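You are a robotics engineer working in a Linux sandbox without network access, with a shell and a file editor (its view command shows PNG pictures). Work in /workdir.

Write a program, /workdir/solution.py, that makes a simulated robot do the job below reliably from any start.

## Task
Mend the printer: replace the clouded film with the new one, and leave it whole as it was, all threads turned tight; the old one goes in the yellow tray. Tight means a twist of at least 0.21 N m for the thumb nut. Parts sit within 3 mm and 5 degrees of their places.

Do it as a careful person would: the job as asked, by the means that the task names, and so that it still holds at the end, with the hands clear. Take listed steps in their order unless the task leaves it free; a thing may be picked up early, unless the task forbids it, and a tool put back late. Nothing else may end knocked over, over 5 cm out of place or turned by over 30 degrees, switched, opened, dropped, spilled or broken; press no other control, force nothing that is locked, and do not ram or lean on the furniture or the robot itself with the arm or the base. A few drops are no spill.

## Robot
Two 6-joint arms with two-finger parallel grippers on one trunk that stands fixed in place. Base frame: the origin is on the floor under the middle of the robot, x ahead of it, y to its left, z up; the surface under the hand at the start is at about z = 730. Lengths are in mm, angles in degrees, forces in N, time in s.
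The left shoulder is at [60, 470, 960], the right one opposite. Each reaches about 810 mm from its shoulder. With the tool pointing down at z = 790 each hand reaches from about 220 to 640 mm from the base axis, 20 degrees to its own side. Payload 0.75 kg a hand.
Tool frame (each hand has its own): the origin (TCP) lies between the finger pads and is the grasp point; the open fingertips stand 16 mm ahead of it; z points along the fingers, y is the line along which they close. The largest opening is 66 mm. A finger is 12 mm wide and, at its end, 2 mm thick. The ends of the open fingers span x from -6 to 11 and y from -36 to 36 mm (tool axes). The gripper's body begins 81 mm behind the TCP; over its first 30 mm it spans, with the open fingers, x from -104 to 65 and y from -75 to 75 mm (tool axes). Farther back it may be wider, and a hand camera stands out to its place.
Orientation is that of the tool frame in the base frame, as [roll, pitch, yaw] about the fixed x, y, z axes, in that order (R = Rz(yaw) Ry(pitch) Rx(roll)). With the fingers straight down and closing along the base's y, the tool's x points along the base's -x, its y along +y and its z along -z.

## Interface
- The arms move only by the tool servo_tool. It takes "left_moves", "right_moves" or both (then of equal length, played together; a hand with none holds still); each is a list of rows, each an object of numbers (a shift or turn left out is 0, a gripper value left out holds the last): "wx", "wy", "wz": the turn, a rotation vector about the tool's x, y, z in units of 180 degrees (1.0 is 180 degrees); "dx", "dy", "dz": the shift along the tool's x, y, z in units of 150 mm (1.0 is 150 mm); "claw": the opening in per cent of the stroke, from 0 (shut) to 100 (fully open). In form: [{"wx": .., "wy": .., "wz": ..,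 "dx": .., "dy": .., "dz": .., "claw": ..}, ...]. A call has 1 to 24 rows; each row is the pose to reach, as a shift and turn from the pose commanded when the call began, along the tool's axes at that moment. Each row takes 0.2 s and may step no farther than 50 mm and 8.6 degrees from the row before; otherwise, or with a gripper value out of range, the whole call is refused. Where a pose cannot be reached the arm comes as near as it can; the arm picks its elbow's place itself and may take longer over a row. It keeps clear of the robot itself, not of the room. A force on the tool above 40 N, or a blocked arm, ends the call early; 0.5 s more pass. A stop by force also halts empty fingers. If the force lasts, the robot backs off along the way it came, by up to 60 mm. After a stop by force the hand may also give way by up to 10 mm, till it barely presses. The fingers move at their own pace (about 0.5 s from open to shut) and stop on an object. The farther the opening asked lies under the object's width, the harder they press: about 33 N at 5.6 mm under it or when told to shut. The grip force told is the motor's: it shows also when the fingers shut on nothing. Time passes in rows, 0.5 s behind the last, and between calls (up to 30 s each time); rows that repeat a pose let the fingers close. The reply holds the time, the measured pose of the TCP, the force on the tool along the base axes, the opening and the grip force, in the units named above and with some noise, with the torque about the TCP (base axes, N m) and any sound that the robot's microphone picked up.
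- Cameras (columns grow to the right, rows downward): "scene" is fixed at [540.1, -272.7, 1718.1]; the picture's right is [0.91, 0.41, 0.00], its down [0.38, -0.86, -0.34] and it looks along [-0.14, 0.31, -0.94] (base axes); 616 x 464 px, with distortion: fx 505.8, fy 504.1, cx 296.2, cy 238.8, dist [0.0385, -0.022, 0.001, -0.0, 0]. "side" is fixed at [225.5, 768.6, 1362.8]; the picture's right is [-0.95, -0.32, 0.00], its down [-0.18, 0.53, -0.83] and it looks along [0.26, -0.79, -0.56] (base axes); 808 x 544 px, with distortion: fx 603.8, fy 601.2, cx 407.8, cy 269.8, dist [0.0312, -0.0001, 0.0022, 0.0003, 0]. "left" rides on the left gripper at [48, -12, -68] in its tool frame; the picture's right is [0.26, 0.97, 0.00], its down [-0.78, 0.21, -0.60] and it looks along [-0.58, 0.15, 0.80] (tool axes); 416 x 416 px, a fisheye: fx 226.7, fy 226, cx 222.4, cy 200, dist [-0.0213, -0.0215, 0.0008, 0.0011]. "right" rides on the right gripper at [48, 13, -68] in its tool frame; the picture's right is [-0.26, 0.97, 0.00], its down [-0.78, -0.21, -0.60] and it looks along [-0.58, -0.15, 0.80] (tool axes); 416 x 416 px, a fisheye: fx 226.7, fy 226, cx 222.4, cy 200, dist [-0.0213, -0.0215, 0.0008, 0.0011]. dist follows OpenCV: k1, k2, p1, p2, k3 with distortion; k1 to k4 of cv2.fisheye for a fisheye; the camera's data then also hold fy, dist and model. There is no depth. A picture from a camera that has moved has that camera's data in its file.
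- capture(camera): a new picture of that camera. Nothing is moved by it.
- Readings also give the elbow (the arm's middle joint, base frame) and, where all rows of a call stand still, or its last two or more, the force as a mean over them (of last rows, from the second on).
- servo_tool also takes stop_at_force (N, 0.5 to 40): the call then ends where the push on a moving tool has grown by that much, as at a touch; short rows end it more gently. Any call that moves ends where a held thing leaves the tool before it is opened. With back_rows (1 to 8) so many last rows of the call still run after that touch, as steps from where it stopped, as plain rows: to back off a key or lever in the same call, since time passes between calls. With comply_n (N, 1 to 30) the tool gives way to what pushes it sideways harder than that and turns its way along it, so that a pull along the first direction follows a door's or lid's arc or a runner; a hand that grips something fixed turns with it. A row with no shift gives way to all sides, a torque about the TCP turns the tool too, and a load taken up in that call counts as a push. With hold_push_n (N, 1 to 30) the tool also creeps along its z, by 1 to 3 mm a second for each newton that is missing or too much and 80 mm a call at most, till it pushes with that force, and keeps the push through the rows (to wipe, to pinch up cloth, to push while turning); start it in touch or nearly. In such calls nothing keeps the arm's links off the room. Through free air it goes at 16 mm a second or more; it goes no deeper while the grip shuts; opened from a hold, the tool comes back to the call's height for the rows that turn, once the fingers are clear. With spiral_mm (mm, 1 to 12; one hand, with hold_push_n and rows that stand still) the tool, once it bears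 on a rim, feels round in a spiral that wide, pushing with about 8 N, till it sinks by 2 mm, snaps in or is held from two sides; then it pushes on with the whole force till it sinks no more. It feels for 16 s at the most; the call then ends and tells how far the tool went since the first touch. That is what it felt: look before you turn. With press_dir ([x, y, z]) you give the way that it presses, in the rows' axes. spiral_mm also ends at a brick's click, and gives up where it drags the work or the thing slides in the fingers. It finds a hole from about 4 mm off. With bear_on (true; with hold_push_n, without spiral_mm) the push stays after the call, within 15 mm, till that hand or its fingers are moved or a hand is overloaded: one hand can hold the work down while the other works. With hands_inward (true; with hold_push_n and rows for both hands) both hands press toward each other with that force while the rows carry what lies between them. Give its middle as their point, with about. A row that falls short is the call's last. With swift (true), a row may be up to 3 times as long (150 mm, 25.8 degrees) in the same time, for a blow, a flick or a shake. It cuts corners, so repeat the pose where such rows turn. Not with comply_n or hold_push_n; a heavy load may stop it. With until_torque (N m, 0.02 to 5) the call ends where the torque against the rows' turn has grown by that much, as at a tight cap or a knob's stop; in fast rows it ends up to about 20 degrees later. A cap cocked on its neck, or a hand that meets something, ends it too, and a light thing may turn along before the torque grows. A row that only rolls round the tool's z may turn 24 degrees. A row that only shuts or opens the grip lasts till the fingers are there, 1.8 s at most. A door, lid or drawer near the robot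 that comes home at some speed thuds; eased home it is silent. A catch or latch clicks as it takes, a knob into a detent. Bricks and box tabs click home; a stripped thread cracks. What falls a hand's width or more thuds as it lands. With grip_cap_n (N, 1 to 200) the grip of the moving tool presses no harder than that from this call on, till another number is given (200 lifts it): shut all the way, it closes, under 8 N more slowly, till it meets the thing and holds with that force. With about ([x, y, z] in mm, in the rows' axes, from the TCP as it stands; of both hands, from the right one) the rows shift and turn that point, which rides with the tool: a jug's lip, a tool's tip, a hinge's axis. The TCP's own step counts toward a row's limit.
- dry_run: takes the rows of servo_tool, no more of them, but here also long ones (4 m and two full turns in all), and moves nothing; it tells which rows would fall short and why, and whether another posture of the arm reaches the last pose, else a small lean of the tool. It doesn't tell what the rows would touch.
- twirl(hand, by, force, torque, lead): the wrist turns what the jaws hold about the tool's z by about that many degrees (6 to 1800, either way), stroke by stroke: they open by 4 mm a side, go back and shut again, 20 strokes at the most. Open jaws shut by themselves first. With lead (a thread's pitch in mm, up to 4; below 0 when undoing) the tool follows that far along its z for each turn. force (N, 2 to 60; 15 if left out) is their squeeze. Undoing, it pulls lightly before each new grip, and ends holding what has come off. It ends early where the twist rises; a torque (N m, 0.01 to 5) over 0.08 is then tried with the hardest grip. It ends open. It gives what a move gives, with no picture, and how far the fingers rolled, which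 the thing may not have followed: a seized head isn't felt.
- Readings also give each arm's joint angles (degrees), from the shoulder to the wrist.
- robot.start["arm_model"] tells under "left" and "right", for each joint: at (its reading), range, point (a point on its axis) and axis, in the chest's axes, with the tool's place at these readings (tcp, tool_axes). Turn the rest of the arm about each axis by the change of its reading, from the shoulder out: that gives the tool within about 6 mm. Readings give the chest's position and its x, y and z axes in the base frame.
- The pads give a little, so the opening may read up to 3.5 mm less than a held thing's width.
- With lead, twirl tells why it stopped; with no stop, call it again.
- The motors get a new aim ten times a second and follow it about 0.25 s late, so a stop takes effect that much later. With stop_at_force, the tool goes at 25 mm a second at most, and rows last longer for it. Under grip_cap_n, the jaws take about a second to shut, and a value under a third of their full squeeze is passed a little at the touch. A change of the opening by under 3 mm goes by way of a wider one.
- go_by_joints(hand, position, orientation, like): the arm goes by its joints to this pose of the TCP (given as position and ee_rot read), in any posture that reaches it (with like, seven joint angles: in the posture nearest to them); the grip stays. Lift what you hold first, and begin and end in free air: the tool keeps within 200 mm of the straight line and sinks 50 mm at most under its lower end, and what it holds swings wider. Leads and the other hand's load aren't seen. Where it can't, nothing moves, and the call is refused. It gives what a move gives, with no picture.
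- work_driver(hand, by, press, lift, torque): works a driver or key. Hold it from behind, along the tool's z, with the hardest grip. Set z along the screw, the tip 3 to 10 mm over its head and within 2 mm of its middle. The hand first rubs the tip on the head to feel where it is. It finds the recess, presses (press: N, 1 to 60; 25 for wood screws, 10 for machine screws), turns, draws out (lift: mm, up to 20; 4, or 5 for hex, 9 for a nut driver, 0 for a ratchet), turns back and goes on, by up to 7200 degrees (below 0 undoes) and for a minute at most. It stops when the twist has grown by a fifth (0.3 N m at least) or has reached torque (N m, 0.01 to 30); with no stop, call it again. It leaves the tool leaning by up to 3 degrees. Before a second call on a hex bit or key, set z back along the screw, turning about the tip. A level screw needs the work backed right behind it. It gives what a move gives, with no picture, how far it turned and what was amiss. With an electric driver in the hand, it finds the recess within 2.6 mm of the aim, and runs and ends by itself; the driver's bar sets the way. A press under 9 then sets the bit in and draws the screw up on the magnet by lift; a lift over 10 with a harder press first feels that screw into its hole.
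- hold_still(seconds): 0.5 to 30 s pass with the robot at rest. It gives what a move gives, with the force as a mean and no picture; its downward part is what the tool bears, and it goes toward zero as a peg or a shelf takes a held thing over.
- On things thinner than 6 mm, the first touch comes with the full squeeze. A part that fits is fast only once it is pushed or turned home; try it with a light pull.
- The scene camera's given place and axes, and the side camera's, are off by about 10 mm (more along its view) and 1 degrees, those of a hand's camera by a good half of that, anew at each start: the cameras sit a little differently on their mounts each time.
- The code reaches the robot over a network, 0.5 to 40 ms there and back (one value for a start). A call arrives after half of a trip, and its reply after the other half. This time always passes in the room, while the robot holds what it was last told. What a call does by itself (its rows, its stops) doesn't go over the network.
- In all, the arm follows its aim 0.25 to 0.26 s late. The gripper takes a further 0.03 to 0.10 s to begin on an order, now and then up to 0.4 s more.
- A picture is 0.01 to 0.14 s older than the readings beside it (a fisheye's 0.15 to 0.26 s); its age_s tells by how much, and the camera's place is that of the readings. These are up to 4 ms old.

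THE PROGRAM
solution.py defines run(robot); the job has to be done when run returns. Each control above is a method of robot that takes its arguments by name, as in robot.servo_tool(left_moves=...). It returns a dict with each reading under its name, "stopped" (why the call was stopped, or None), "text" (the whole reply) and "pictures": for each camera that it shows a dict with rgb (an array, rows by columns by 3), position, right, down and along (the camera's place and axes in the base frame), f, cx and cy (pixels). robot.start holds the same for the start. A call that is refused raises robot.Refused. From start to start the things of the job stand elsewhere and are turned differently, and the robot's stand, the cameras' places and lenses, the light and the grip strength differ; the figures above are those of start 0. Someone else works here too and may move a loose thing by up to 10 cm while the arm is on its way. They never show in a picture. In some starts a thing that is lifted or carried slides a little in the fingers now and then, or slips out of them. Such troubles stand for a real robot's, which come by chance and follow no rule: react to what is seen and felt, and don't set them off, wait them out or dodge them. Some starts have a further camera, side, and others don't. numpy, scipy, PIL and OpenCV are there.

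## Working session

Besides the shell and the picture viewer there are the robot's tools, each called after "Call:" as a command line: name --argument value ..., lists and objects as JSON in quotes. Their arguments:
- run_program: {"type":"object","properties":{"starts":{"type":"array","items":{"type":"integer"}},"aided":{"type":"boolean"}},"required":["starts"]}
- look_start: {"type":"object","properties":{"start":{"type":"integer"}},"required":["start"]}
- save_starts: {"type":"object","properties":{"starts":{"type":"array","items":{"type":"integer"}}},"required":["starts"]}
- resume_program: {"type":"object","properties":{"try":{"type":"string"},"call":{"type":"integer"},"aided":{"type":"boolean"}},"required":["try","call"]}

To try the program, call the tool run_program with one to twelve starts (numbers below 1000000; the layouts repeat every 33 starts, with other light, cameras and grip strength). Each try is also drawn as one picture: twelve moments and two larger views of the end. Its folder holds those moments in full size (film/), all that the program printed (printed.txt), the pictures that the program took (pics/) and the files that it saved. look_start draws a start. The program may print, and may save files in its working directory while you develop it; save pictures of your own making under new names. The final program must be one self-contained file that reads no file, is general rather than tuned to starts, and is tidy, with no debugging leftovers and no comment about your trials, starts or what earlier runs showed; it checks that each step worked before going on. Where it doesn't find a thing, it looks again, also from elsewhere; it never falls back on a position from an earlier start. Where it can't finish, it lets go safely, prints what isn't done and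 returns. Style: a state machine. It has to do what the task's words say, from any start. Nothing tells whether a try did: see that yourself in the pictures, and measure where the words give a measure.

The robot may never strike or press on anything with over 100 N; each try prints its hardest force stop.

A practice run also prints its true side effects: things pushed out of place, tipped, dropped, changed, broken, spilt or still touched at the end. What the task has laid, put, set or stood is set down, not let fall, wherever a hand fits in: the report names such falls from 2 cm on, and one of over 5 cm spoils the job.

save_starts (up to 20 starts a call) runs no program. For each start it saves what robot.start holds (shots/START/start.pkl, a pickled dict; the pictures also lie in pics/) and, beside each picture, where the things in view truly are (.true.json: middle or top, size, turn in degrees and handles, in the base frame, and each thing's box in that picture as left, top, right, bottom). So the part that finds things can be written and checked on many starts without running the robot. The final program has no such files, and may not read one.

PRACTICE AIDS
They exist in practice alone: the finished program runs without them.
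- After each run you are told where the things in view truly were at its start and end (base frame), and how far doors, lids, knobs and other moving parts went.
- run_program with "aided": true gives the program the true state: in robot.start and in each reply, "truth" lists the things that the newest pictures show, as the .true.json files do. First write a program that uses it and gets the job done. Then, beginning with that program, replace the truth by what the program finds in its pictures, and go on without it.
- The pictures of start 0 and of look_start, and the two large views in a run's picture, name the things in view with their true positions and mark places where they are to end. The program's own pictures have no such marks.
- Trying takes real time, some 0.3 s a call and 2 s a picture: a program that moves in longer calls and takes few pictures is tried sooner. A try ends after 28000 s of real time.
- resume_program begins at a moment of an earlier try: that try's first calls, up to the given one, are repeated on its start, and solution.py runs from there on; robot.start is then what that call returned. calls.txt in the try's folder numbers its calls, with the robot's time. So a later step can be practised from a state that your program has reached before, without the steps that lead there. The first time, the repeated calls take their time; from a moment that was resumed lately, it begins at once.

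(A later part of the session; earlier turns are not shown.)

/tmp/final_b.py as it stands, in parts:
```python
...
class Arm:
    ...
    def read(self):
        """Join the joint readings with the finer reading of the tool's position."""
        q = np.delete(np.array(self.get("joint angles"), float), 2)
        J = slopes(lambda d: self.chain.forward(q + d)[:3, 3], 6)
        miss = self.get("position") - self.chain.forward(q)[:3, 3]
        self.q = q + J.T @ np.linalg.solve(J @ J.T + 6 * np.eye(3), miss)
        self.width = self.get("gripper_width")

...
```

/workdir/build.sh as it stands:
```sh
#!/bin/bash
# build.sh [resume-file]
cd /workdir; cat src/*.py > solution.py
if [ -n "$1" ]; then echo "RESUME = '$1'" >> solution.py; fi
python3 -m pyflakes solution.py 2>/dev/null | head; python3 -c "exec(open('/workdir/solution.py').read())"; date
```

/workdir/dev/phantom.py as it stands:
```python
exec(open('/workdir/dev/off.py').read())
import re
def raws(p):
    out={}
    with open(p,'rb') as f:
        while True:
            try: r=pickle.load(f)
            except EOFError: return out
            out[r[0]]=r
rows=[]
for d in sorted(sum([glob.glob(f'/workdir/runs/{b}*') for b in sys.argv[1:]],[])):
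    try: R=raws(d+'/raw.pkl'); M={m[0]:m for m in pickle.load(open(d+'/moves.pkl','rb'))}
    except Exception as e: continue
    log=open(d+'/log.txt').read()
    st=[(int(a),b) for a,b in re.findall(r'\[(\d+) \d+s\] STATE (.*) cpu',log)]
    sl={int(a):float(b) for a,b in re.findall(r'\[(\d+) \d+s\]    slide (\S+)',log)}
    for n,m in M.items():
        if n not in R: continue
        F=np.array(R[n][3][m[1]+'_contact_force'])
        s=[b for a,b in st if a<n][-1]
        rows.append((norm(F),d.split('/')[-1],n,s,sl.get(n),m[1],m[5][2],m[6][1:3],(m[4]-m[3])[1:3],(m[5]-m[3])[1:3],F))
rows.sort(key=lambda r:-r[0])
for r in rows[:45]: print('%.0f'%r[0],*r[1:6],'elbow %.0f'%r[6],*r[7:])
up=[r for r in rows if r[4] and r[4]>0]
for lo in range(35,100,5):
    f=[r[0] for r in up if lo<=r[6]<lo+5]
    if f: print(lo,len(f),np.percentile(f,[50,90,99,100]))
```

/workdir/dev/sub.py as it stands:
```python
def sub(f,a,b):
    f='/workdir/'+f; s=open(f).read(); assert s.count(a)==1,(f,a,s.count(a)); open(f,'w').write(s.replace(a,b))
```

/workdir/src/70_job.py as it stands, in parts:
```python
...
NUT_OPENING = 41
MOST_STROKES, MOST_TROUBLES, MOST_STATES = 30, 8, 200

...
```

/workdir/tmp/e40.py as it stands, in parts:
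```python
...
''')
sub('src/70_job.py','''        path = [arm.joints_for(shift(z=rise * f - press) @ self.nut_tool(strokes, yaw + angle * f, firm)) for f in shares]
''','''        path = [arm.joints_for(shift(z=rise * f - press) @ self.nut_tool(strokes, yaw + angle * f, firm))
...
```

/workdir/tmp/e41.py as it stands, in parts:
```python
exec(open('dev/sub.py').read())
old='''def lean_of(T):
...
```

```bash
cd /workdir && python3 - <<'E'
exec(open('dev/sub.py').read())
sub('src/70_job.py','MOST_STROKES, MOST_TROUBLES, MOST_STATES = 30, 8, 200','MOST_STROKES, MOST_TROUBLES, MOST_STATES = 45, 8, 200')
E
./build.sh; python3 -c "print([(s,s%33) for s in (719,720,799,802,808,816,793,821)])"
```

```text
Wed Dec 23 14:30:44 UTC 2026
[(719, 26), (720, 27), (799, 7), (802, 10), (808, 16), (816, 24), (793, 1), (821, 29)]
```

Call:
run_program --starts '[719,720,799,802,808,816,793,821]' --aided true

```text
start 719: the program ran to its end; ended at 845 s after 536 calls; force stops 0; side effects: none; picture: runs/048_start719/film.png
truly, at the start (base frame, mm): new film middle [509.0, -315.0, 740.0], turned 146.0 degrees; vat frame middle [433.0, -75.0, 809.0], turned -90.0 degrees; thumb nut middle [433.0, 11.0, 832.0], turned -90.0 degrees; thumb nut middle [433.0, -161.0, 832.0], turned -90.0 degrees; clouded film middle [423.0, -75.0, 800.0], turned -90.0 degrees; yellow tray top [405.0, 175.0, 734.0], turned -90.0 degrees; small printer middle [455.0, -75.0, 837.0], turned -90.0 degrees; yellow tray middle [405.0, 175.0, 742.0], turned -90.0 degrees
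truly, at the end (base frame, mm): new film middle [422.0, -73.0, 800.0], turned -89.0 degrees; vat frame middle [431.0, -75.0, 809.0], turned -89.0 degrees; thumb nut middle [431.0, 12.0, 832.0], turned -3.0 degrees; thumb nut middle [433.0, -160.0, 832.0], turned -110.0 degrees; clouded film middle [409.0, 170.0, 744.0], turned -180.0 degrees; yellow tray top [405.0, 175.0, 734.0], turned -90.0 degrees; magnet tin middle [455.0, 460.0, 738.0], turned -98.0 degrees; printed van middle [335.0, 465.0, 739.0], turned 10.0 degrees; brown parts box right side middle [383.0, 566.0, 731.0], turned to 0.0 degrees (shut 90.0, open 0.0); brown parts box right back ear middle [467.0, 566.0, 731.0], turned to 0.0 degrees (shut 90.0, open 0.0); deckhouse middle [460.0, -648.0, 747.0], turned -95.0 degrees; brown parts box right front ear middle [297.0, 566.0, 731.0], turned to -0.0 degrees (shut 90.0, open 0.0); ballast block middle [380.0, -675.0, 739.0], turned -82.0 degrees; towing bollard middle [545.0, -605.0, 743.0], turned -98.0 degrees; brown parts box right lid wing middle [549.0, 577.0, 731.0], turned to 0.0 degrees (shut 90.0, open 0.0); brown parts box middle [383.0, 670.0, 731.0], turned -90.0 degrees
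truly, parts that move: brown parts box right side turns from 90 (shut) to 0 (open) degrees: 0 at the start, 0 to 0 on the way, 0 at the end; brown parts box right back ear turns from 90 (shut) to 0 (open) degrees: 0 at the start, 0 to 0 on the way, 0 at the end; brown parts box right front ear turns from 90 (shut) to 0 (open) degrees: -0 at the start, -0 to -0 on the way, -0 at the end; brown parts box right lid wing turns from 90 (shut) to 0 (open) degrees: 0 at the start, 0 to 0 on the way, 0 at the end; brown parts box back wall turns from 90 (shut) to 0 (open) degrees: -0 at the start, -0 to -0 on the way, -0 at the end; brown parts box front wall turns from 90 (shut) to 0 (open) degrees: -0 at the start, -0 to -0 on the way, -0 at the end
The new film is in, both thumb nuts are tight, and the clouded film lies in the tray.

start 720: the program ran to its end; ended at 965 s after 656 calls; force stops 0; side effects: none; picture: runs/048_start720/film.png
truly, at the start (base frame, mm): new film middle [505.0, -257.0, 740.0], turned -176.0 degrees; vat frame middle [483.0, -75.0, 809.0], turned -90.0 degrees; thumb nut middle [483.0, 11.0, 832.0], turned -90.0 degrees; thumb nut middle [483.0, -161.0, 832.0], turned -90.0 degrees; clouded film middle [473.0, -75.0, 800.0], turned -90.0 degrees; yellow tray top [455.0, 175.0, 734.0], turned -90.0 degrees; yellow tray middle [455.0, 175.0, 742.0], turned -90.0 degrees; small printer middle [505.0, -75.0, 837.0], turned -90.0 degrees
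truly, at the end (base frame, mm): new film middle [472.0, -73.0, 800.0], turned -90.0 degrees; vat frame middle [483.0, -73.0, 809.0], turned -90.0 degrees; thumb nut middle [481.0, 13.0, 832.0], turned -47.0 degrees; thumb nut middle [482.0, -159.0, 832.0], turned 34.0 degrees; clouded film middle [460.0, 181.0, 744.0], turned 0.0 degrees; yellow tray top [455.0, 175.0, 734.0], turned -90.0 degrees; printed van middle [385.0, 465.0, 739.0], turned 10.0 degrees; brown parts box right side middle [433.0, 566.0, 731.0], turned to 0.0 degrees (shut 90.0, open 0.0); magnet tin middle [505.0, 460.0, 738.0], turned -98.0 degrees; brown parts box right front ear middle [346.0, 566.0, 731.0], turned to -0.0 degrees (shut 90.0, open 0.0); brown parts box right back ear middle [517.0, 566.0, 731.0], turned to 0.0 degrees (shut 90.0, open 0.0); deckhouse middle [510.0, -648.0, 747.0], turned -95.0 degrees; ballast block middle [430.0, -675.0, 739.0], turned -82.0 degrees; brown parts box middle [433.0, 670.0, 731.0], turned -90.0 degrees; brown parts box front wall middle [349.0, 670.0, 731.0], turned to -0.0 degrees (shut 90.0, open 0.0); brown parts box wall top middle [323.0, 670.0, 731.0], turned to -0.0 degrees (shut 90.0, open 0.0)
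truly, parts that move: brown parts box right side turns from 90 (shut) to 0 (open) degrees: 0 at the start, 0 to 0 on the way, 0 at the end; brown parts box right front ear turns from 90 (shut) to 0 (open) degrees: -0 at the start, -0 to -0 on the way, -0 at the end; brown parts box right back ear turns from 90 (shut) to 0 (open) degrees: 0 at the start, 0 to 0 on the way, 0 at the end; brown parts box front wall turns from 90 (shut) to 0 (open) degrees: -0 at the start, -0 to -0 on the way, -0 at the end; brown parts box wall top turns from 90 (shut) to 0 (open) degrees: -0 at the start, -0 to -0 on the way, -0 at the end; brown parts box inner wall turns from 90 (shut) to 0 (open) degrees: 0 at the start, 0 to 0 on the way, 0 at the end; brown parts box back wall turns from 90 (shut) to 0 (open) degrees: -0 at the start, -0 to -0 on the way, -0 at the end
The new film is in, both thumb nuts are tight, and the clouded film lies in the tray.

start 799: the program ran to its end; ended at 889 s after 598 calls; force stops 0; side effects: none; picture: runs/048_start799/film.png
truly, at the start (base frame, mm): new film middle [383.0, -190.0, 740.0], turned -9.0 degrees; vat frame middle [433.0, 75.0, 809.0], turned -90.0 degrees; thumb nut middle [433.0, 161.0, 832.0], turned -90.0 degrees; thumb nut middle [433.0, -11.0, 832.0], turned -90.0 degrees; clouded film middle [423.0, 75.0, 800.0], turned -90.0 degrees; yellow tray top [405.0, 325.0, 734.0], turned -90.0 degrees; small printer middle [455.0, 75.0, 837.0], turned -90.0 degrees; yellow tray middle [405.0, 325.0, 742.0], turned -90.0 degrees; vat film leaflet middle [735.0, 232.0, 863.0], turned -94.0 degrees
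truly, at the end (base frame, mm): new film middle [423.0, 75.0, 800.0], turned -90.0 degrees; vat frame middle [433.0, 74.0, 809.0], turned -90.0 degrees; thumb nut middle [433.0, 160.0, 832.0], turned -160.0 degrees; thumb nut middle [433.0, -12.0, 832.0], turned -29.0 degrees; clouded film middle [415.0, 327.0, 744.0], turned 0.0 degrees; yellow tray top [405.0, 325.0, 734.0], turned -90.0 degrees; deckhouse middle [460.0, -498.0, 747.0], turned -95.0 degrees; ballast block middle [380.0, -525.0, 739.0], turned -82.0 degrees; magnet tin middle [455.0, 610.0, 738.0], turned -98.0 degrees; printed van middle [335.0, 615.0, 739.0], turned 10.0 degrees; towing winch middle [550.0, -535.0, 744.0], turned -80.0 degrees; towing bollard middle [545.0, -455.0, 743.0], turned -98.0 degrees; yellow tray middle [405.0, 325.0, 742.0], turned -90.0 degrees; brown parts box right side middle [383.0, 716.0, 731.0], turned to 0.0 degrees (shut 90.0, open 0.0); brown parts box right back ear middle [467.0, 716.0, 731.0], turned to 0.0 degrees (shut 90.0, open 0.0); brown parts box right lid wing middle [549.0, 727.0, 731.0], turned to 0.0 degrees (shut 90.0, open 0.0)
truly, parts that move: brown parts box right side turns from 90 (shut) to 0 (open) degrees: 0 at the start, 0 to 0 on the way, 0 at the end; brown parts box right back ear turns from 90 (shut) to 0 (open) degrees: 0 at the start, 0 to 0 on the way, 0 at the end; brown parts box right front ear turns from 90 (shut) to 0 (open) degrees: -0 at the start, -0 to -0 on the way, -0 at the end; brown parts box right lid wing turns from 90 (shut) to 0 (open) degrees: 0 at the start, 0 to 0 on the way, 0 at the end
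The new film is in, both thumb nuts are tight, and the clouded film lies in the tray.

start 802: the program ran to its end; ended at 942 s after 633 calls; force stops 0; side effects: none; picture: runs/048_start802/film.png
truly, at the start (base frame, mm): new film middle [412.0, -337.0, 740.0], turned 29.0 degrees; vat frame middle [483.0, -75.0, 809.0], turned -90.0 degrees; thumb nut middle [483.0, 11.0, 832.0], turned -90.0 degrees; thumb nut middle [483.0, -161.0, 832.0], turned -90.0 degrees; clouded film middle [473.0, -75.0, 800.0], turned -90.0 degrees; yellow tray top [455.0, 175.0, 734.0], turned -90.0 degrees; yellow tray middle [455.0, 175.0, 742.0], turned -90.0 degrees; small printer middle [505.0, -75.0, 837.0], turned -90.0 degrees; printed van middle [385.0, 465.0, 739.0], turned 10.0 degrees
truly, at the end (base frame, mm): new film middle [473.0, -72.0, 800.0], turned -90.0 degrees; vat frame middle [482.0, -71.0, 809.0], turned -90.0 degrees; thumb nut middle [481.0, 14.0, 832.0], turned -101.0 degrees; thumb nut middle [482.0, -158.0, 832.0], turned 65.0 degrees; clouded film middle [458.0, 176.0, 744.0], turned 0.0 degrees; yellow tray top [455.0, 175.0, 734.0], turned -90.0 degrees; printed van middle [385.0, 465.0, 739.0], turned 10.0 degrees; brown parts box right front ear middle [346.0, 566.0, 731.0], turned to -0.0 degrees (shut 90.0, open 0.0); brown parts box right side middle [433.0, 566.0, 731.0], turned to 0.0 degrees (shut 90.0, open 0.0); magnet tin middle [505.0, 460.0, 738.0], turned -98.0 degrees; brown parts box right back ear middle [517.0, 566.0, 731.0], turned to 0.0 degrees (shut 90.0, open 0.0); deckhouse middle [510.0, -648.0, 747.0], turned -95.0 degrees; ballast block middle [430.0, -675.0, 739.0], turned -82.0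 degrees; brown parts box front wall middle [349.0, 670.0, 731.0], turned to -0.0 degrees (shut 90.0, open 0.0); brown parts box middle [433.0, 670.0, 731.0], turned -90.0 degrees; brown parts box wall top middle [323.0, 670.0, 731.0], turned to -0.0 degrees (shut 90.0, open 0.0)
truly, parts that move: brown parts box right side turns from 90 (shut) to 0 (open) degrees: 0 at the start, 0 to 0 on the way, 0 at the end; brown parts box right front ear turns from 90 (shut) to 0 (open) degrees: -0 at the start, -0 to -0 on the way, -0 at the end; brown parts box right back ear turns from 90 (shut) to 0 (open) degrees: 0 at the start, 0 to 0 on the way, 0 at the end; brown parts box front wall turns from 90 (shut) to 0 (open) degrees: -0 at the start, -0 to -0 on the way, -0 at the end; brown parts box wall top turns from 90 (shut) to 0 (open) degrees: -0 at the start, -0 to -0 on the way, -0 at the end; brown parts box inner wall turns from 90 (shut) to 0 (open) degrees: 0 at the start, 0 to 0 on the way, 0 at the end
The new film is in, both thumb nuts are tight, and the clouded film lies in the tray.

start 808: the program ran to its end; ended at 890 s after 600 calls; force stops 0; side effects: none; picture: runs/048_start808/film.png
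truly, at the start (base frame, mm): new film middle [388.0, -398.0, 740.0], turned 74.0 degrees; vat frame middle [433.0, -75.0, 809.0], turned -90.0 degrees; thumb nut middle [433.0, 11.0, 832.0], turned -90.0 degrees; thumb nut middle [433.0, -161.0, 832.0], turned -90.0 degrees; clouded film middle [423.0, -75.0, 800.0], turned -90.0 degrees; yellow tray top [405.0, 175.0, 734.0], turned -90.0 degrees; small printer middle [455.0, -75.0, 837.0], turned -90.0 degrees; yellow tray middle [405.0, 175.0, 742.0], turned -90.0 degrees; vat film leaflet middle [693.0, 226.0, 863.0], turned -96.0 degrees
truly, at the end (base frame, mm): new film middle [423.0, -74.0, 800.0], turned -90.0 degrees; vat frame middle [434.0, -74.0, 809.0], turned -90.0 degrees; thumb nut middle [433.0, 12.0, 832.0], turned -25.0 degrees; thumb nut middle [433.0, -160.0, 832.0], turned 69.0 degrees; clouded film middle [404.0, 172.0, 744.0], turned 180.0 degrees; yellow tray top [405.0, 175.0, 734.0], turned -90.0 degrees; printed van middle [335.0, 465.0, 739.0], turned 10.0 degrees; magnet tin middle [455.0, 460.0, 738.0], turned -98.0 degrees; brown parts box right side middle [383.0, 566.0, 731.0], turned to 0.0 degrees (shut 90.0, open 0.0); brown parts box right back ear middle [467.0, 566.0, 731.0], turned to 0.0 degrees (shut 90.0, open 0.0); brown parts box right front ear middle [297.0, 566.0, 731.0], turned to -0.0 degrees (shut 90.0, open 0.0); deckhouse middle [460.0, -648.0, 747.0], turned -95.0 degrees; ballast block middle [380.0, -675.0, 739.0], turned -82.0 degrees; brown parts box middle [383.0, 670.0, 731.0], turned -90.0 degrees; brown parts box right lid wing middle [549.0, 577.0, 731.0], turned to 0.0 degrees (shut 90.0, open 0.0); towing bollard middle [545.0, -605.0,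 743.0], turned -98.0 degrees
truly, parts that move: brown parts box right side turns from 90 (shut) to 0 (open) degrees: 0 at the start, 0 to 0 on the way, 0 at the end; brown parts box right back ear turns from 90 (shut) to 0 (open) degrees: 0 at the start, 0 to 0 on the way, 0 at the end; brown parts box right front ear turns from 90 (shut) to 0 (open) degrees: -0 at the start, -0 to -0 on the way, -0 at the end; brown parts box right lid wing turns from 90 (shut) to 0 (open) degrees: 0 at the start, 0 to 0 on the way, 0 at the end; brown parts box back wall turns from 90 (shut) to 0 (open) degrees: -0 at the start, -0 to -0 on the way, -0 at the end; brown parts box front wall turns from 90 (shut) to 0 (open) degrees: -0 at the start, -0 to -0 on the way, -0 at the end
The new film is in, both thumb nuts are tight, and the clouded film lies in the tray.

start 816: the program ran to its end; ended at 948 s after 662 calls; force stops 0; side effects: none; picture: runs/048_start816/film.png
truly, at the start (base frame, mm): new film middle [555.0, -188.0, 740.0], turned -65.0 degrees; vat frame middle [483.0, 75.0, 809.0], turned -90.0 degrees; thumb nut middle [483.0, 161.0, 832.0], turned -90.0 degrees; thumb nut middle [483.0, -11.0, 832.0], turned -90.0 degrees; clouded film middle [473.0, 75.0, 800.0], turned -90.0 degrees; yellow tray top [455.0, 325.0, 734.0], turned -90.0 degrees; small printer middle [505.0, 75.0, 837.0], turned -90.0 degrees; yellow tray middle [455.0, 325.0, 742.0], turned -90.0 degrees
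truly, at the end (base frame, mm): new film middle [473.0, 74.0, 800.0], turned -90.0 degrees; vat frame middle [483.0, 73.0, 809.0], turned -90.0 degrees; thumb nut middle [482.0, 160.0, 832.0], turned -107.0 degrees; thumb nut middle [482.0, -12.0, 832.0], turned -73.0 degrees; clouded film middle [459.0, 329.0, 744.0], turned 0.0 degrees; yellow tray top [455.0, 325.0, 734.0], turned -90.0 degrees; ballast block middle [430.0, -525.0, 739.0], turned -82.0 degrees; deckhouse middle [510.0, -498.0, 747.0], turned -95.0 degrees; printed van middle [385.0, 615.0, 739.0], turned 10.0 degrees; magnet tin middle [505.0, 610.0, 738.0], turned -98.0 degrees; yellow tray middle [455.0, 325.0, 742.0], turned -90.0 degrees; towing winch middle [600.0, -535.0, 744.0], turned -80.0 degrees; towing bollard middle [595.0, -455.0, 743.0], turned -98.0 degrees; brown parts box right side middle [433.0, 716.0, 731.0], turned to 0.0 degrees (shut 90.0, open 0.0); brown parts box right front ear middle [347.0, 716.0, 731.0], turned to -0.0 degrees (shut 90.0, open 0.0); brown parts box right back ear middle [517.0, 716.0, 731.0], turned to 0.0 degrees (shut 90.0, open 0.0)
truly, parts that move: brown parts box right side turns from 90 (shut) to 0 (open) degrees: 0 at the start, 0 to 0 on the way, 0 at the end; brown parts box right front ear turns from 90 (shut) to 0 (open) degrees: -0 at the start, -0 to -0 on the way, -0 at the end; brown parts box right back ear turns from 90 (shut) to 0 (open) degrees: 0 at the start, 0 to 0 on the way, 0 at the end
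The new film is in, both thumb nuts are tight, and the clouded film lies in the tray.

start 793: the program ran to its end; ended at 687 s after 448 calls; force stops 0; side effects: none; picture: runs/048_start793/film.png
truly, at the start (base frame, mm): new film middle [459.0, -332.0, 740.0], turned -133.0 degrees; vat frame middle [433.0, -125.0, 809.0], turned -90.0 degrees; thumb nut middle [433.0, -39.0, 832.0], turned -90.0 degrees; thumb nut middle [433.0, -211.0, 832.0], turned -90.0 degrees; clouded film middle [423.0, -125.0, 800.0], turned -90.0 degrees; yellow tray top [405.0, 125.0, 734.0], turned -90.0 degrees; yellow tray middle [405.0, 125.0, 742.0], turned -90.0 degrees; small printer middle [455.0, -125.0, 837.0], turned -90.0 degrees; vat film leaflet middle [696.0, 167.0, 863.0], turned -96.0 degrees
truly, at the end (base frame, mm): new film middle [423.0, -125.0, 800.0], turned -90.0 degrees; vat frame middle [432.0, -125.0, 809.0], turned -90.0 degrees; thumb nut middle [433.0, -39.0, 832.0], turned 48.0 degrees; thumb nut middle [433.0, -211.0, 832.0], turned 65.0 degrees; clouded film middle [406.0, 125.0, 744.0], turned -1.0 degrees; yellow tray top [405.0, 125.0, 734.0], turned -90.0 degrees; brown parts box right side middle [383.0, 516.0, 731.0], turned to 0.0 degrees (shut 90.0, open 0.0); printed van middle [335.0, 415.0, 739.0], turned 10.0 degrees; brown parts box right back ear middle [467.0, 516.0, 731.0], turned to 0.0 degrees (shut 90.0, open 0.0); magnet tin middle [455.0, 410.0, 738.0], turned -98.0 degrees; brown parts box right front ear middle [297.0, 516.0, 731.0], turned to -0.0 degrees (shut 90.0, open 0.0); brown parts box middle [383.0, 620.0, 731.0], turned -90.0 degrees; brown parts box back wall middle [468.0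, 620.0, 731.0], turned to -0.0 degrees (shut 90.0, open 0.0); brown parts box front wall middle [299.0, 620.0, 731.0], turned to -0.0 degrees (shut 90.0, open 0.0); brown parts box right lid wing middle [549.0, 527.0, 731.0], turned to 0.0 degrees (shut 90.0, open 0.0); brown parts box wall top middle [273.0, 620.0, 731.0], turned to -0.0 degrees (shut 90.0, open 0.0)
truly, parts that move: brown parts box right side turns from 90 (shut) to 0 (open) degrees: 0 at the start, 0 to 0 on the way, 0 at the end; brown parts box right back ear turns from 90 (shut) to 0 (open) degrees: 0 at the start, 0 to 0 on the way, 0 at the end; brown parts box right front ear turns from 90 (shut) to 0 (open) degrees: -0 at the start, -0 to -0 on the way, -0 at the end; brown parts box back wall turns from 90 (shut) to 0 (open) degrees: -0 at the start, -0 to -0 on the way, -0 at the end; brown parts box front wall turns from 90 (shut) to 0 (open) degrees: -0 at the start, -0 to -0 on the way, -0 at the end; brown parts box right lid wing turns from 90 (shut) to 0 (open) degrees: 0 at the start, 0 to 0 on the way, 0 at the end; brown parts box wall top turns from 90 (shut) to 0 (open) degrees: -0 at the start, -0 to -0 on the way, -0 at the end
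pick: stopped in row 6 (right hand): the held thing left the tool; the commanded pose is now the measured one
pick: the new film has moved
The new film is in, both thumb nuts are tight, and the clouded film lies in the tray.

start 821: the program ran to its end; ended at 919 s after 607 calls; force stops 0; side effects: none; picture: runs/048_start821/film.png
truly, at the start (base frame, mm): new film middle [371.0, -154.0, 740.0], turned -82.0 degrees; vat frame middle [433.0, 75.0, 809.0], turned -90.0 degrees; thumb nut middle [433.0, 161.0, 832.0], turned -90.0 degrees; thumb nut middle [433.0, -11.0, 832.0], turned -90.0 degrees; clouded film middle [423.0, 75.0, 800.0], turned -90.0 degrees; yellow tray top [405.0, 325.0, 734.0], turned -90.0 degrees; yellow tray middle [405.0, 325.0, 742.0], turned -90.0 degrees; small printer middle [455.0, 75.0, 837.0], turned -90.0 degrees; vat film leaflet middle [679.0, 219.0, 863.0], turned -92.0 degrees
truly, at the end (base frame, mm): new film middle [423.0, 75.0, 800.0], turned -90.0 degrees; vat frame middle [433.0, 75.0, 809.0], turned -90.0 degrees; thumb nut middle [433.0, 160.0, 832.0], turned 49.0 degrees; thumb nut middle [433.0, -12.0, 832.0], turned -2.0 degrees; clouded film middle [409.0, 327.0, 744.0], turned 0.0 degrees; yellow tray top [405.0, 325.0, 734.0], turned -90.0 degrees; deckhouse middle [460.0, -498.0, 747.0], turned -95.0 degrees; ballast block middle [380.0, -525.0, 739.0], turned -82.0 degrees; magnet tin middle [455.0, 610.0, 738.0], turned -98.0 degrees; printed van middle [335.0, 615.0, 739.0], turned 10.0 degrees; towing winch middle [550.0, -535.0, 744.0], turned -80.0 degrees; towing bollard middle [545.0, -455.0, 743.0], turned -98.0 degrees; yellow tray middle [405.0, 325.0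, 742.0], turned -90.0 degrees; brown parts box right side middle [383.0, 716.0, 731.0], turned to 0.0 degrees (shut 90.0, open 0.0); brown parts box right back ear middle [467.0, 716.0, 731.0], turned to 0.0 degrees (shut 90.0, open 0.0); brown parts box right front ear middle [297.0, 716.0, 731.0], turned to -0.0 degrees (shut 90.0, open 0.0)
truly, parts that move: brown parts box right side turns from 90 (shut) to 0 (open) degrees: 0 at the start, 0 to 0 on the way, 0 at the end; brown parts box right back ear turns from 90 (shut) to 0 (open) degrees: 0 at the start, 0 to 0 on the way, 0 at the end; brown parts box right front ear turns from 90 (shut) to 0 (open) degrees: -0 at the start, -0 to -0 on the way, -0 at the end; brown parts box right lid wing turns from 90 (shut) to 0 (open) degrees: 0 at the start, 0 to 0 on the way, 0 at the end
The new film is in, both thumb nuts are tight, and the clouded film lies in the tray.
```

```bash
cd /workdir; export OMP_NUM_THREADS=1 OPENBLAS_NUM_THREADS=1; python3 dev/phantom.py 048 | head -12 | cut -c1-170; python3 - <<'E'
import glob,re
for f in sorted(glob.glob('runs/048*/log.txt')):
    t=open(f).read()
    for m in re.finditer(r'strokes (\w+) \((\d+),[^\n]*\n(?:(?!strokes).)*?   (tight at [^\]]*\])',t,re.S):
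        print(f[9:17],m[1],m[2],re.sub(r'\s+',' ',m[3])[:170])
    print([x for x in re.findall(r'least room (\S+ tilt \S+)',t)], t.count('slid?'))
E
```

```text
35 048_start793 25 calibrate_arm None left elbow 47 [-1.  1.] [-3.34  4.3 ] [-3.46  4.29] [ 24.6 -24.2   1.7]
35 048_start720 325 mount new film None right elbow 48 [-1.  1.] [-1.33  2.23] [-1.05  1.55] [24.3 24.5 -1.3]
33 048_start802 596 tighten left thumb nut None left elbow 71 [-1.  1.] [-0.4   0.76] [-0.39  0.8 ] [ 20.4 -25.5  -6.7]
33 048_start719 484 screw_on left thumb nut None left elbow 53 [ 1. -1.] [ 3.57 -6.77] [ 3.73 -6.95] [-23.5  23.3  -1.1]
33 048_start802 100 unscrew left thumb nut None left elbow 54 [-1.  1.] [-0.56  1.21] [-0.48  1.07] [ 25.8 -19.8  -3.4]
33 048_start719 388 mount left thumb nut None left elbow 47 [ 1. -1.] [ 10.97 -39.68] [ 11.  -39.9] [-17.4  27.4  -3.6]
33 048_start802 265 pick clouded film None left elbow 44 [ 1. -1.] [ 90.3  -89.35] [ 90.38 -89.49] [-20.4  25.4  -1.5]
32 048_start802 451 screw_on left thumb nut None left elbow 51 [ 1. -1.] [ 2.43 -3.87] [ 2.1  -3.92] [-24.7  20.6   4.1]
32 048_start720 318 mount new film None right elbow 48 [-1.  1.] [-0.37  0.31] [-0.21  0.29] [23.2 22.5 -2.3]
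32 048_start720 343 lower_on_studs new film None right elbow 40 [ 1. -1.] [ 3.81 -8.84] [  4.8  -10.06] [-23.5 -22.   -0.6]
32 048_start816 18 calibrate_arm None right elbow 41 [ 1. -1.] [ 2.38 -6.2 ] [ 2.37 -6.22] [-24.  -20.9  -4.8]
32 048_start719 134 unscrew left thumb nut 8.0 left elbow 53 [-1.  1.] [-0.37  0.15] [-0.42  0.31] [ 17.2 -26.9  -2.9]
start719 left 20 tight at -44.0 0.46 [0. 0.23 0.24 0.23 0.3 0.32 0.39 0.43 0.45 0.49]
start719 right 0 tight at -44.0 0.46 [0. 0.08 0.09 0.15 0.18 0.27 0.33 0.36 0.45 0.49]
['7.7 tilt 0.3', '28.1 tilt 1.1', '30.0 tilt 0.5', '30.0 tilt 0.3'] 0
start720 left 30 tight at -32.0 0.46 [0. 0.22 0.27 0.35 0.38 0.41 0.45 0.49]
start720 right 0 tight at -56.0 0.46 [0. 0.12 0.14 0.15 0.15 0.17 0.25 0.3 0.37 0.43 0.49 0.55]
['5.3 tilt 1.2', '30.0 tilt 2.1', '30.0 tilt 0.1', '30.0 tilt 0.4', '30.0 tilt 0.2'] 0
start793 right 0 tight at -44.0 0.46 [0. 0.09 0.16 0.2 0.23 0.27 0.36 0.37 0.5 0.55]
start793 right 0 tight at -44.0 0.46 [0. 0.12 0.1 0.16 0.19 0.25 0.36 0.36 0.47 0.51]
['6.6 tilt 1.5', '6.2 tilt 0.4'] 0
start799 left 0 tight at -44.0 0.46 [0. 0.16 0.12 0.14 0.2 0.24 0.31 0.37 0.47 0.49]
start799 right 20 tight at -27.769547337724987 0.46 [0. 0.11 0.19 0.2 0.11 0.3 0.45 0.48]
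['30.0 tilt 0.7', '30.0 tilt 0.1', '30.0 tilt 0.3', '3.8 tilt 1.7', '7.5 tilt 0.5'] 0
start802 left 30 tight at -56.0 0.46 [0. 0.15 0.21 0.13 0.18 0.24 0.3 0.27 0.31 0.39 0.49 0.56]
start802 right 0 tight at -50.0 0.46 [0. 0.18 0.1 0.16 0.19 0.22 0.32 0.37 0.43 0.47 0.54]
['6.2 tilt 1.5', '28.3 tilt 2.9', '30.0 tilt 0.4', '30.0 tilt 0.3', '30.0 tilt 0.2'] 0
start808 left 30 tight at -98.0 0.46 [0. 0.38 0.4 0.45 0.52]
start808 right 0 tight at -50.0 0.46 [0. 0.1 0.11 0.1 0.16 0.22 0.26 0.34 0.36 0.44 0.49]
['7.0 tilt 1.1', '30.0 tilt 2.1', '30.0 tilt 0.3', '30.0 tilt 0.4'] 0
start816 left 0 tight at -50.0 0.46 [0. 0.14 0.12 0.17 0.18 0.23 0.31 0.36 0.42 0.47 0.53]
start816 right 30 tight at -44.0 0.46 [0. 0.1 0.12 0.1 0.17 0.15 0.26 0.4 0.47 0.49]
['30.0 tilt 0.8', '30.0 tilt 0.2', '30.0 tilt 0.5', '30.0 tilt 0.2', '8.2 tilt 0.5'] 0
start821 left 0 tight at -44.0 0.46 [0. 0.12 0.15 0.16 0.18 0.21 0.25 0.4 0.45 0.5 ]
start821 right 20 tight at -44.0 0.46 [0. 0.1 0.13 0.14 0.22 0.23 0.32 0.35 0.48 0.53]
['30.0 tilt 1.8', '30.0 tilt 0.3', '30.0 tilt 0.3', '6.4 tilt 0.8'] 0
```

```bash
cd /workdir && python3 final.py | grep -v "in top"; grep -nE "LOG|trace|DBG|checkpoint|pickle|open\(|truth" solution.py; wc -l solution.py; cp solution.py old/final_c.py; diff old/final_b.py solution.py; ls -d runs/*start7[2-5]* | tr '\n' ' '
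```

```text
unused globals ['run']
unused methods []
unused attrs set()
unused in propose {'score'}
long [] lines 1878 trailing []
1878 solution.py
1249,1250c1249,1250
<     def strokes(self, nut):
<         """The widest stroke that the nearer arm can make, leaning no more than it must."""
---
>     def strokes(self, nut, grip=None):
>         """The widest stroke that the nearer arm can make, leaning as in a given grip, or else no more than it must."""
1255,1256c1255,1256
<         for lean in (0, 10, 20, 30):
<             low = None
---
>         for lean in [round(tilt_of(grip.tool @ DOWN))] if grip else (0, 10, 20, 30):
>             low, least_bend = None, STIFF_ELBOW + (10 if lean else 5)
1259c1259
<                 if arm.joints_for(T)[2] < STIFF_ELBOW + 3 or np.isinf(self.awkwardness(arm, T, 42, obstacles, 25)):
---
>                 if arm.joints_for(T)[2] < least_bend or np.isinf(self.awkwardness(arm, T, 42, obstacles, 25)):
1400c1400
< MOST_STROKES, MOST_TROUBLES, MOST_STATES = 30, 8, 200
---
> MOST_STROKES, MOST_TROUBLES, MOST_STATES = 45, 8, 200
1762c1762
<         nut, strokes = self.thing, self.planner.strokes(self.thing)
---
>         nut, strokes = self.thing, self.planner.strokes(self.thing, self.plan and self.plan.grip)
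runs/046_start720 runs/046_start721 runs/046_start722 runs/046_start723 runs/047_start720 runs/048_start720 
```

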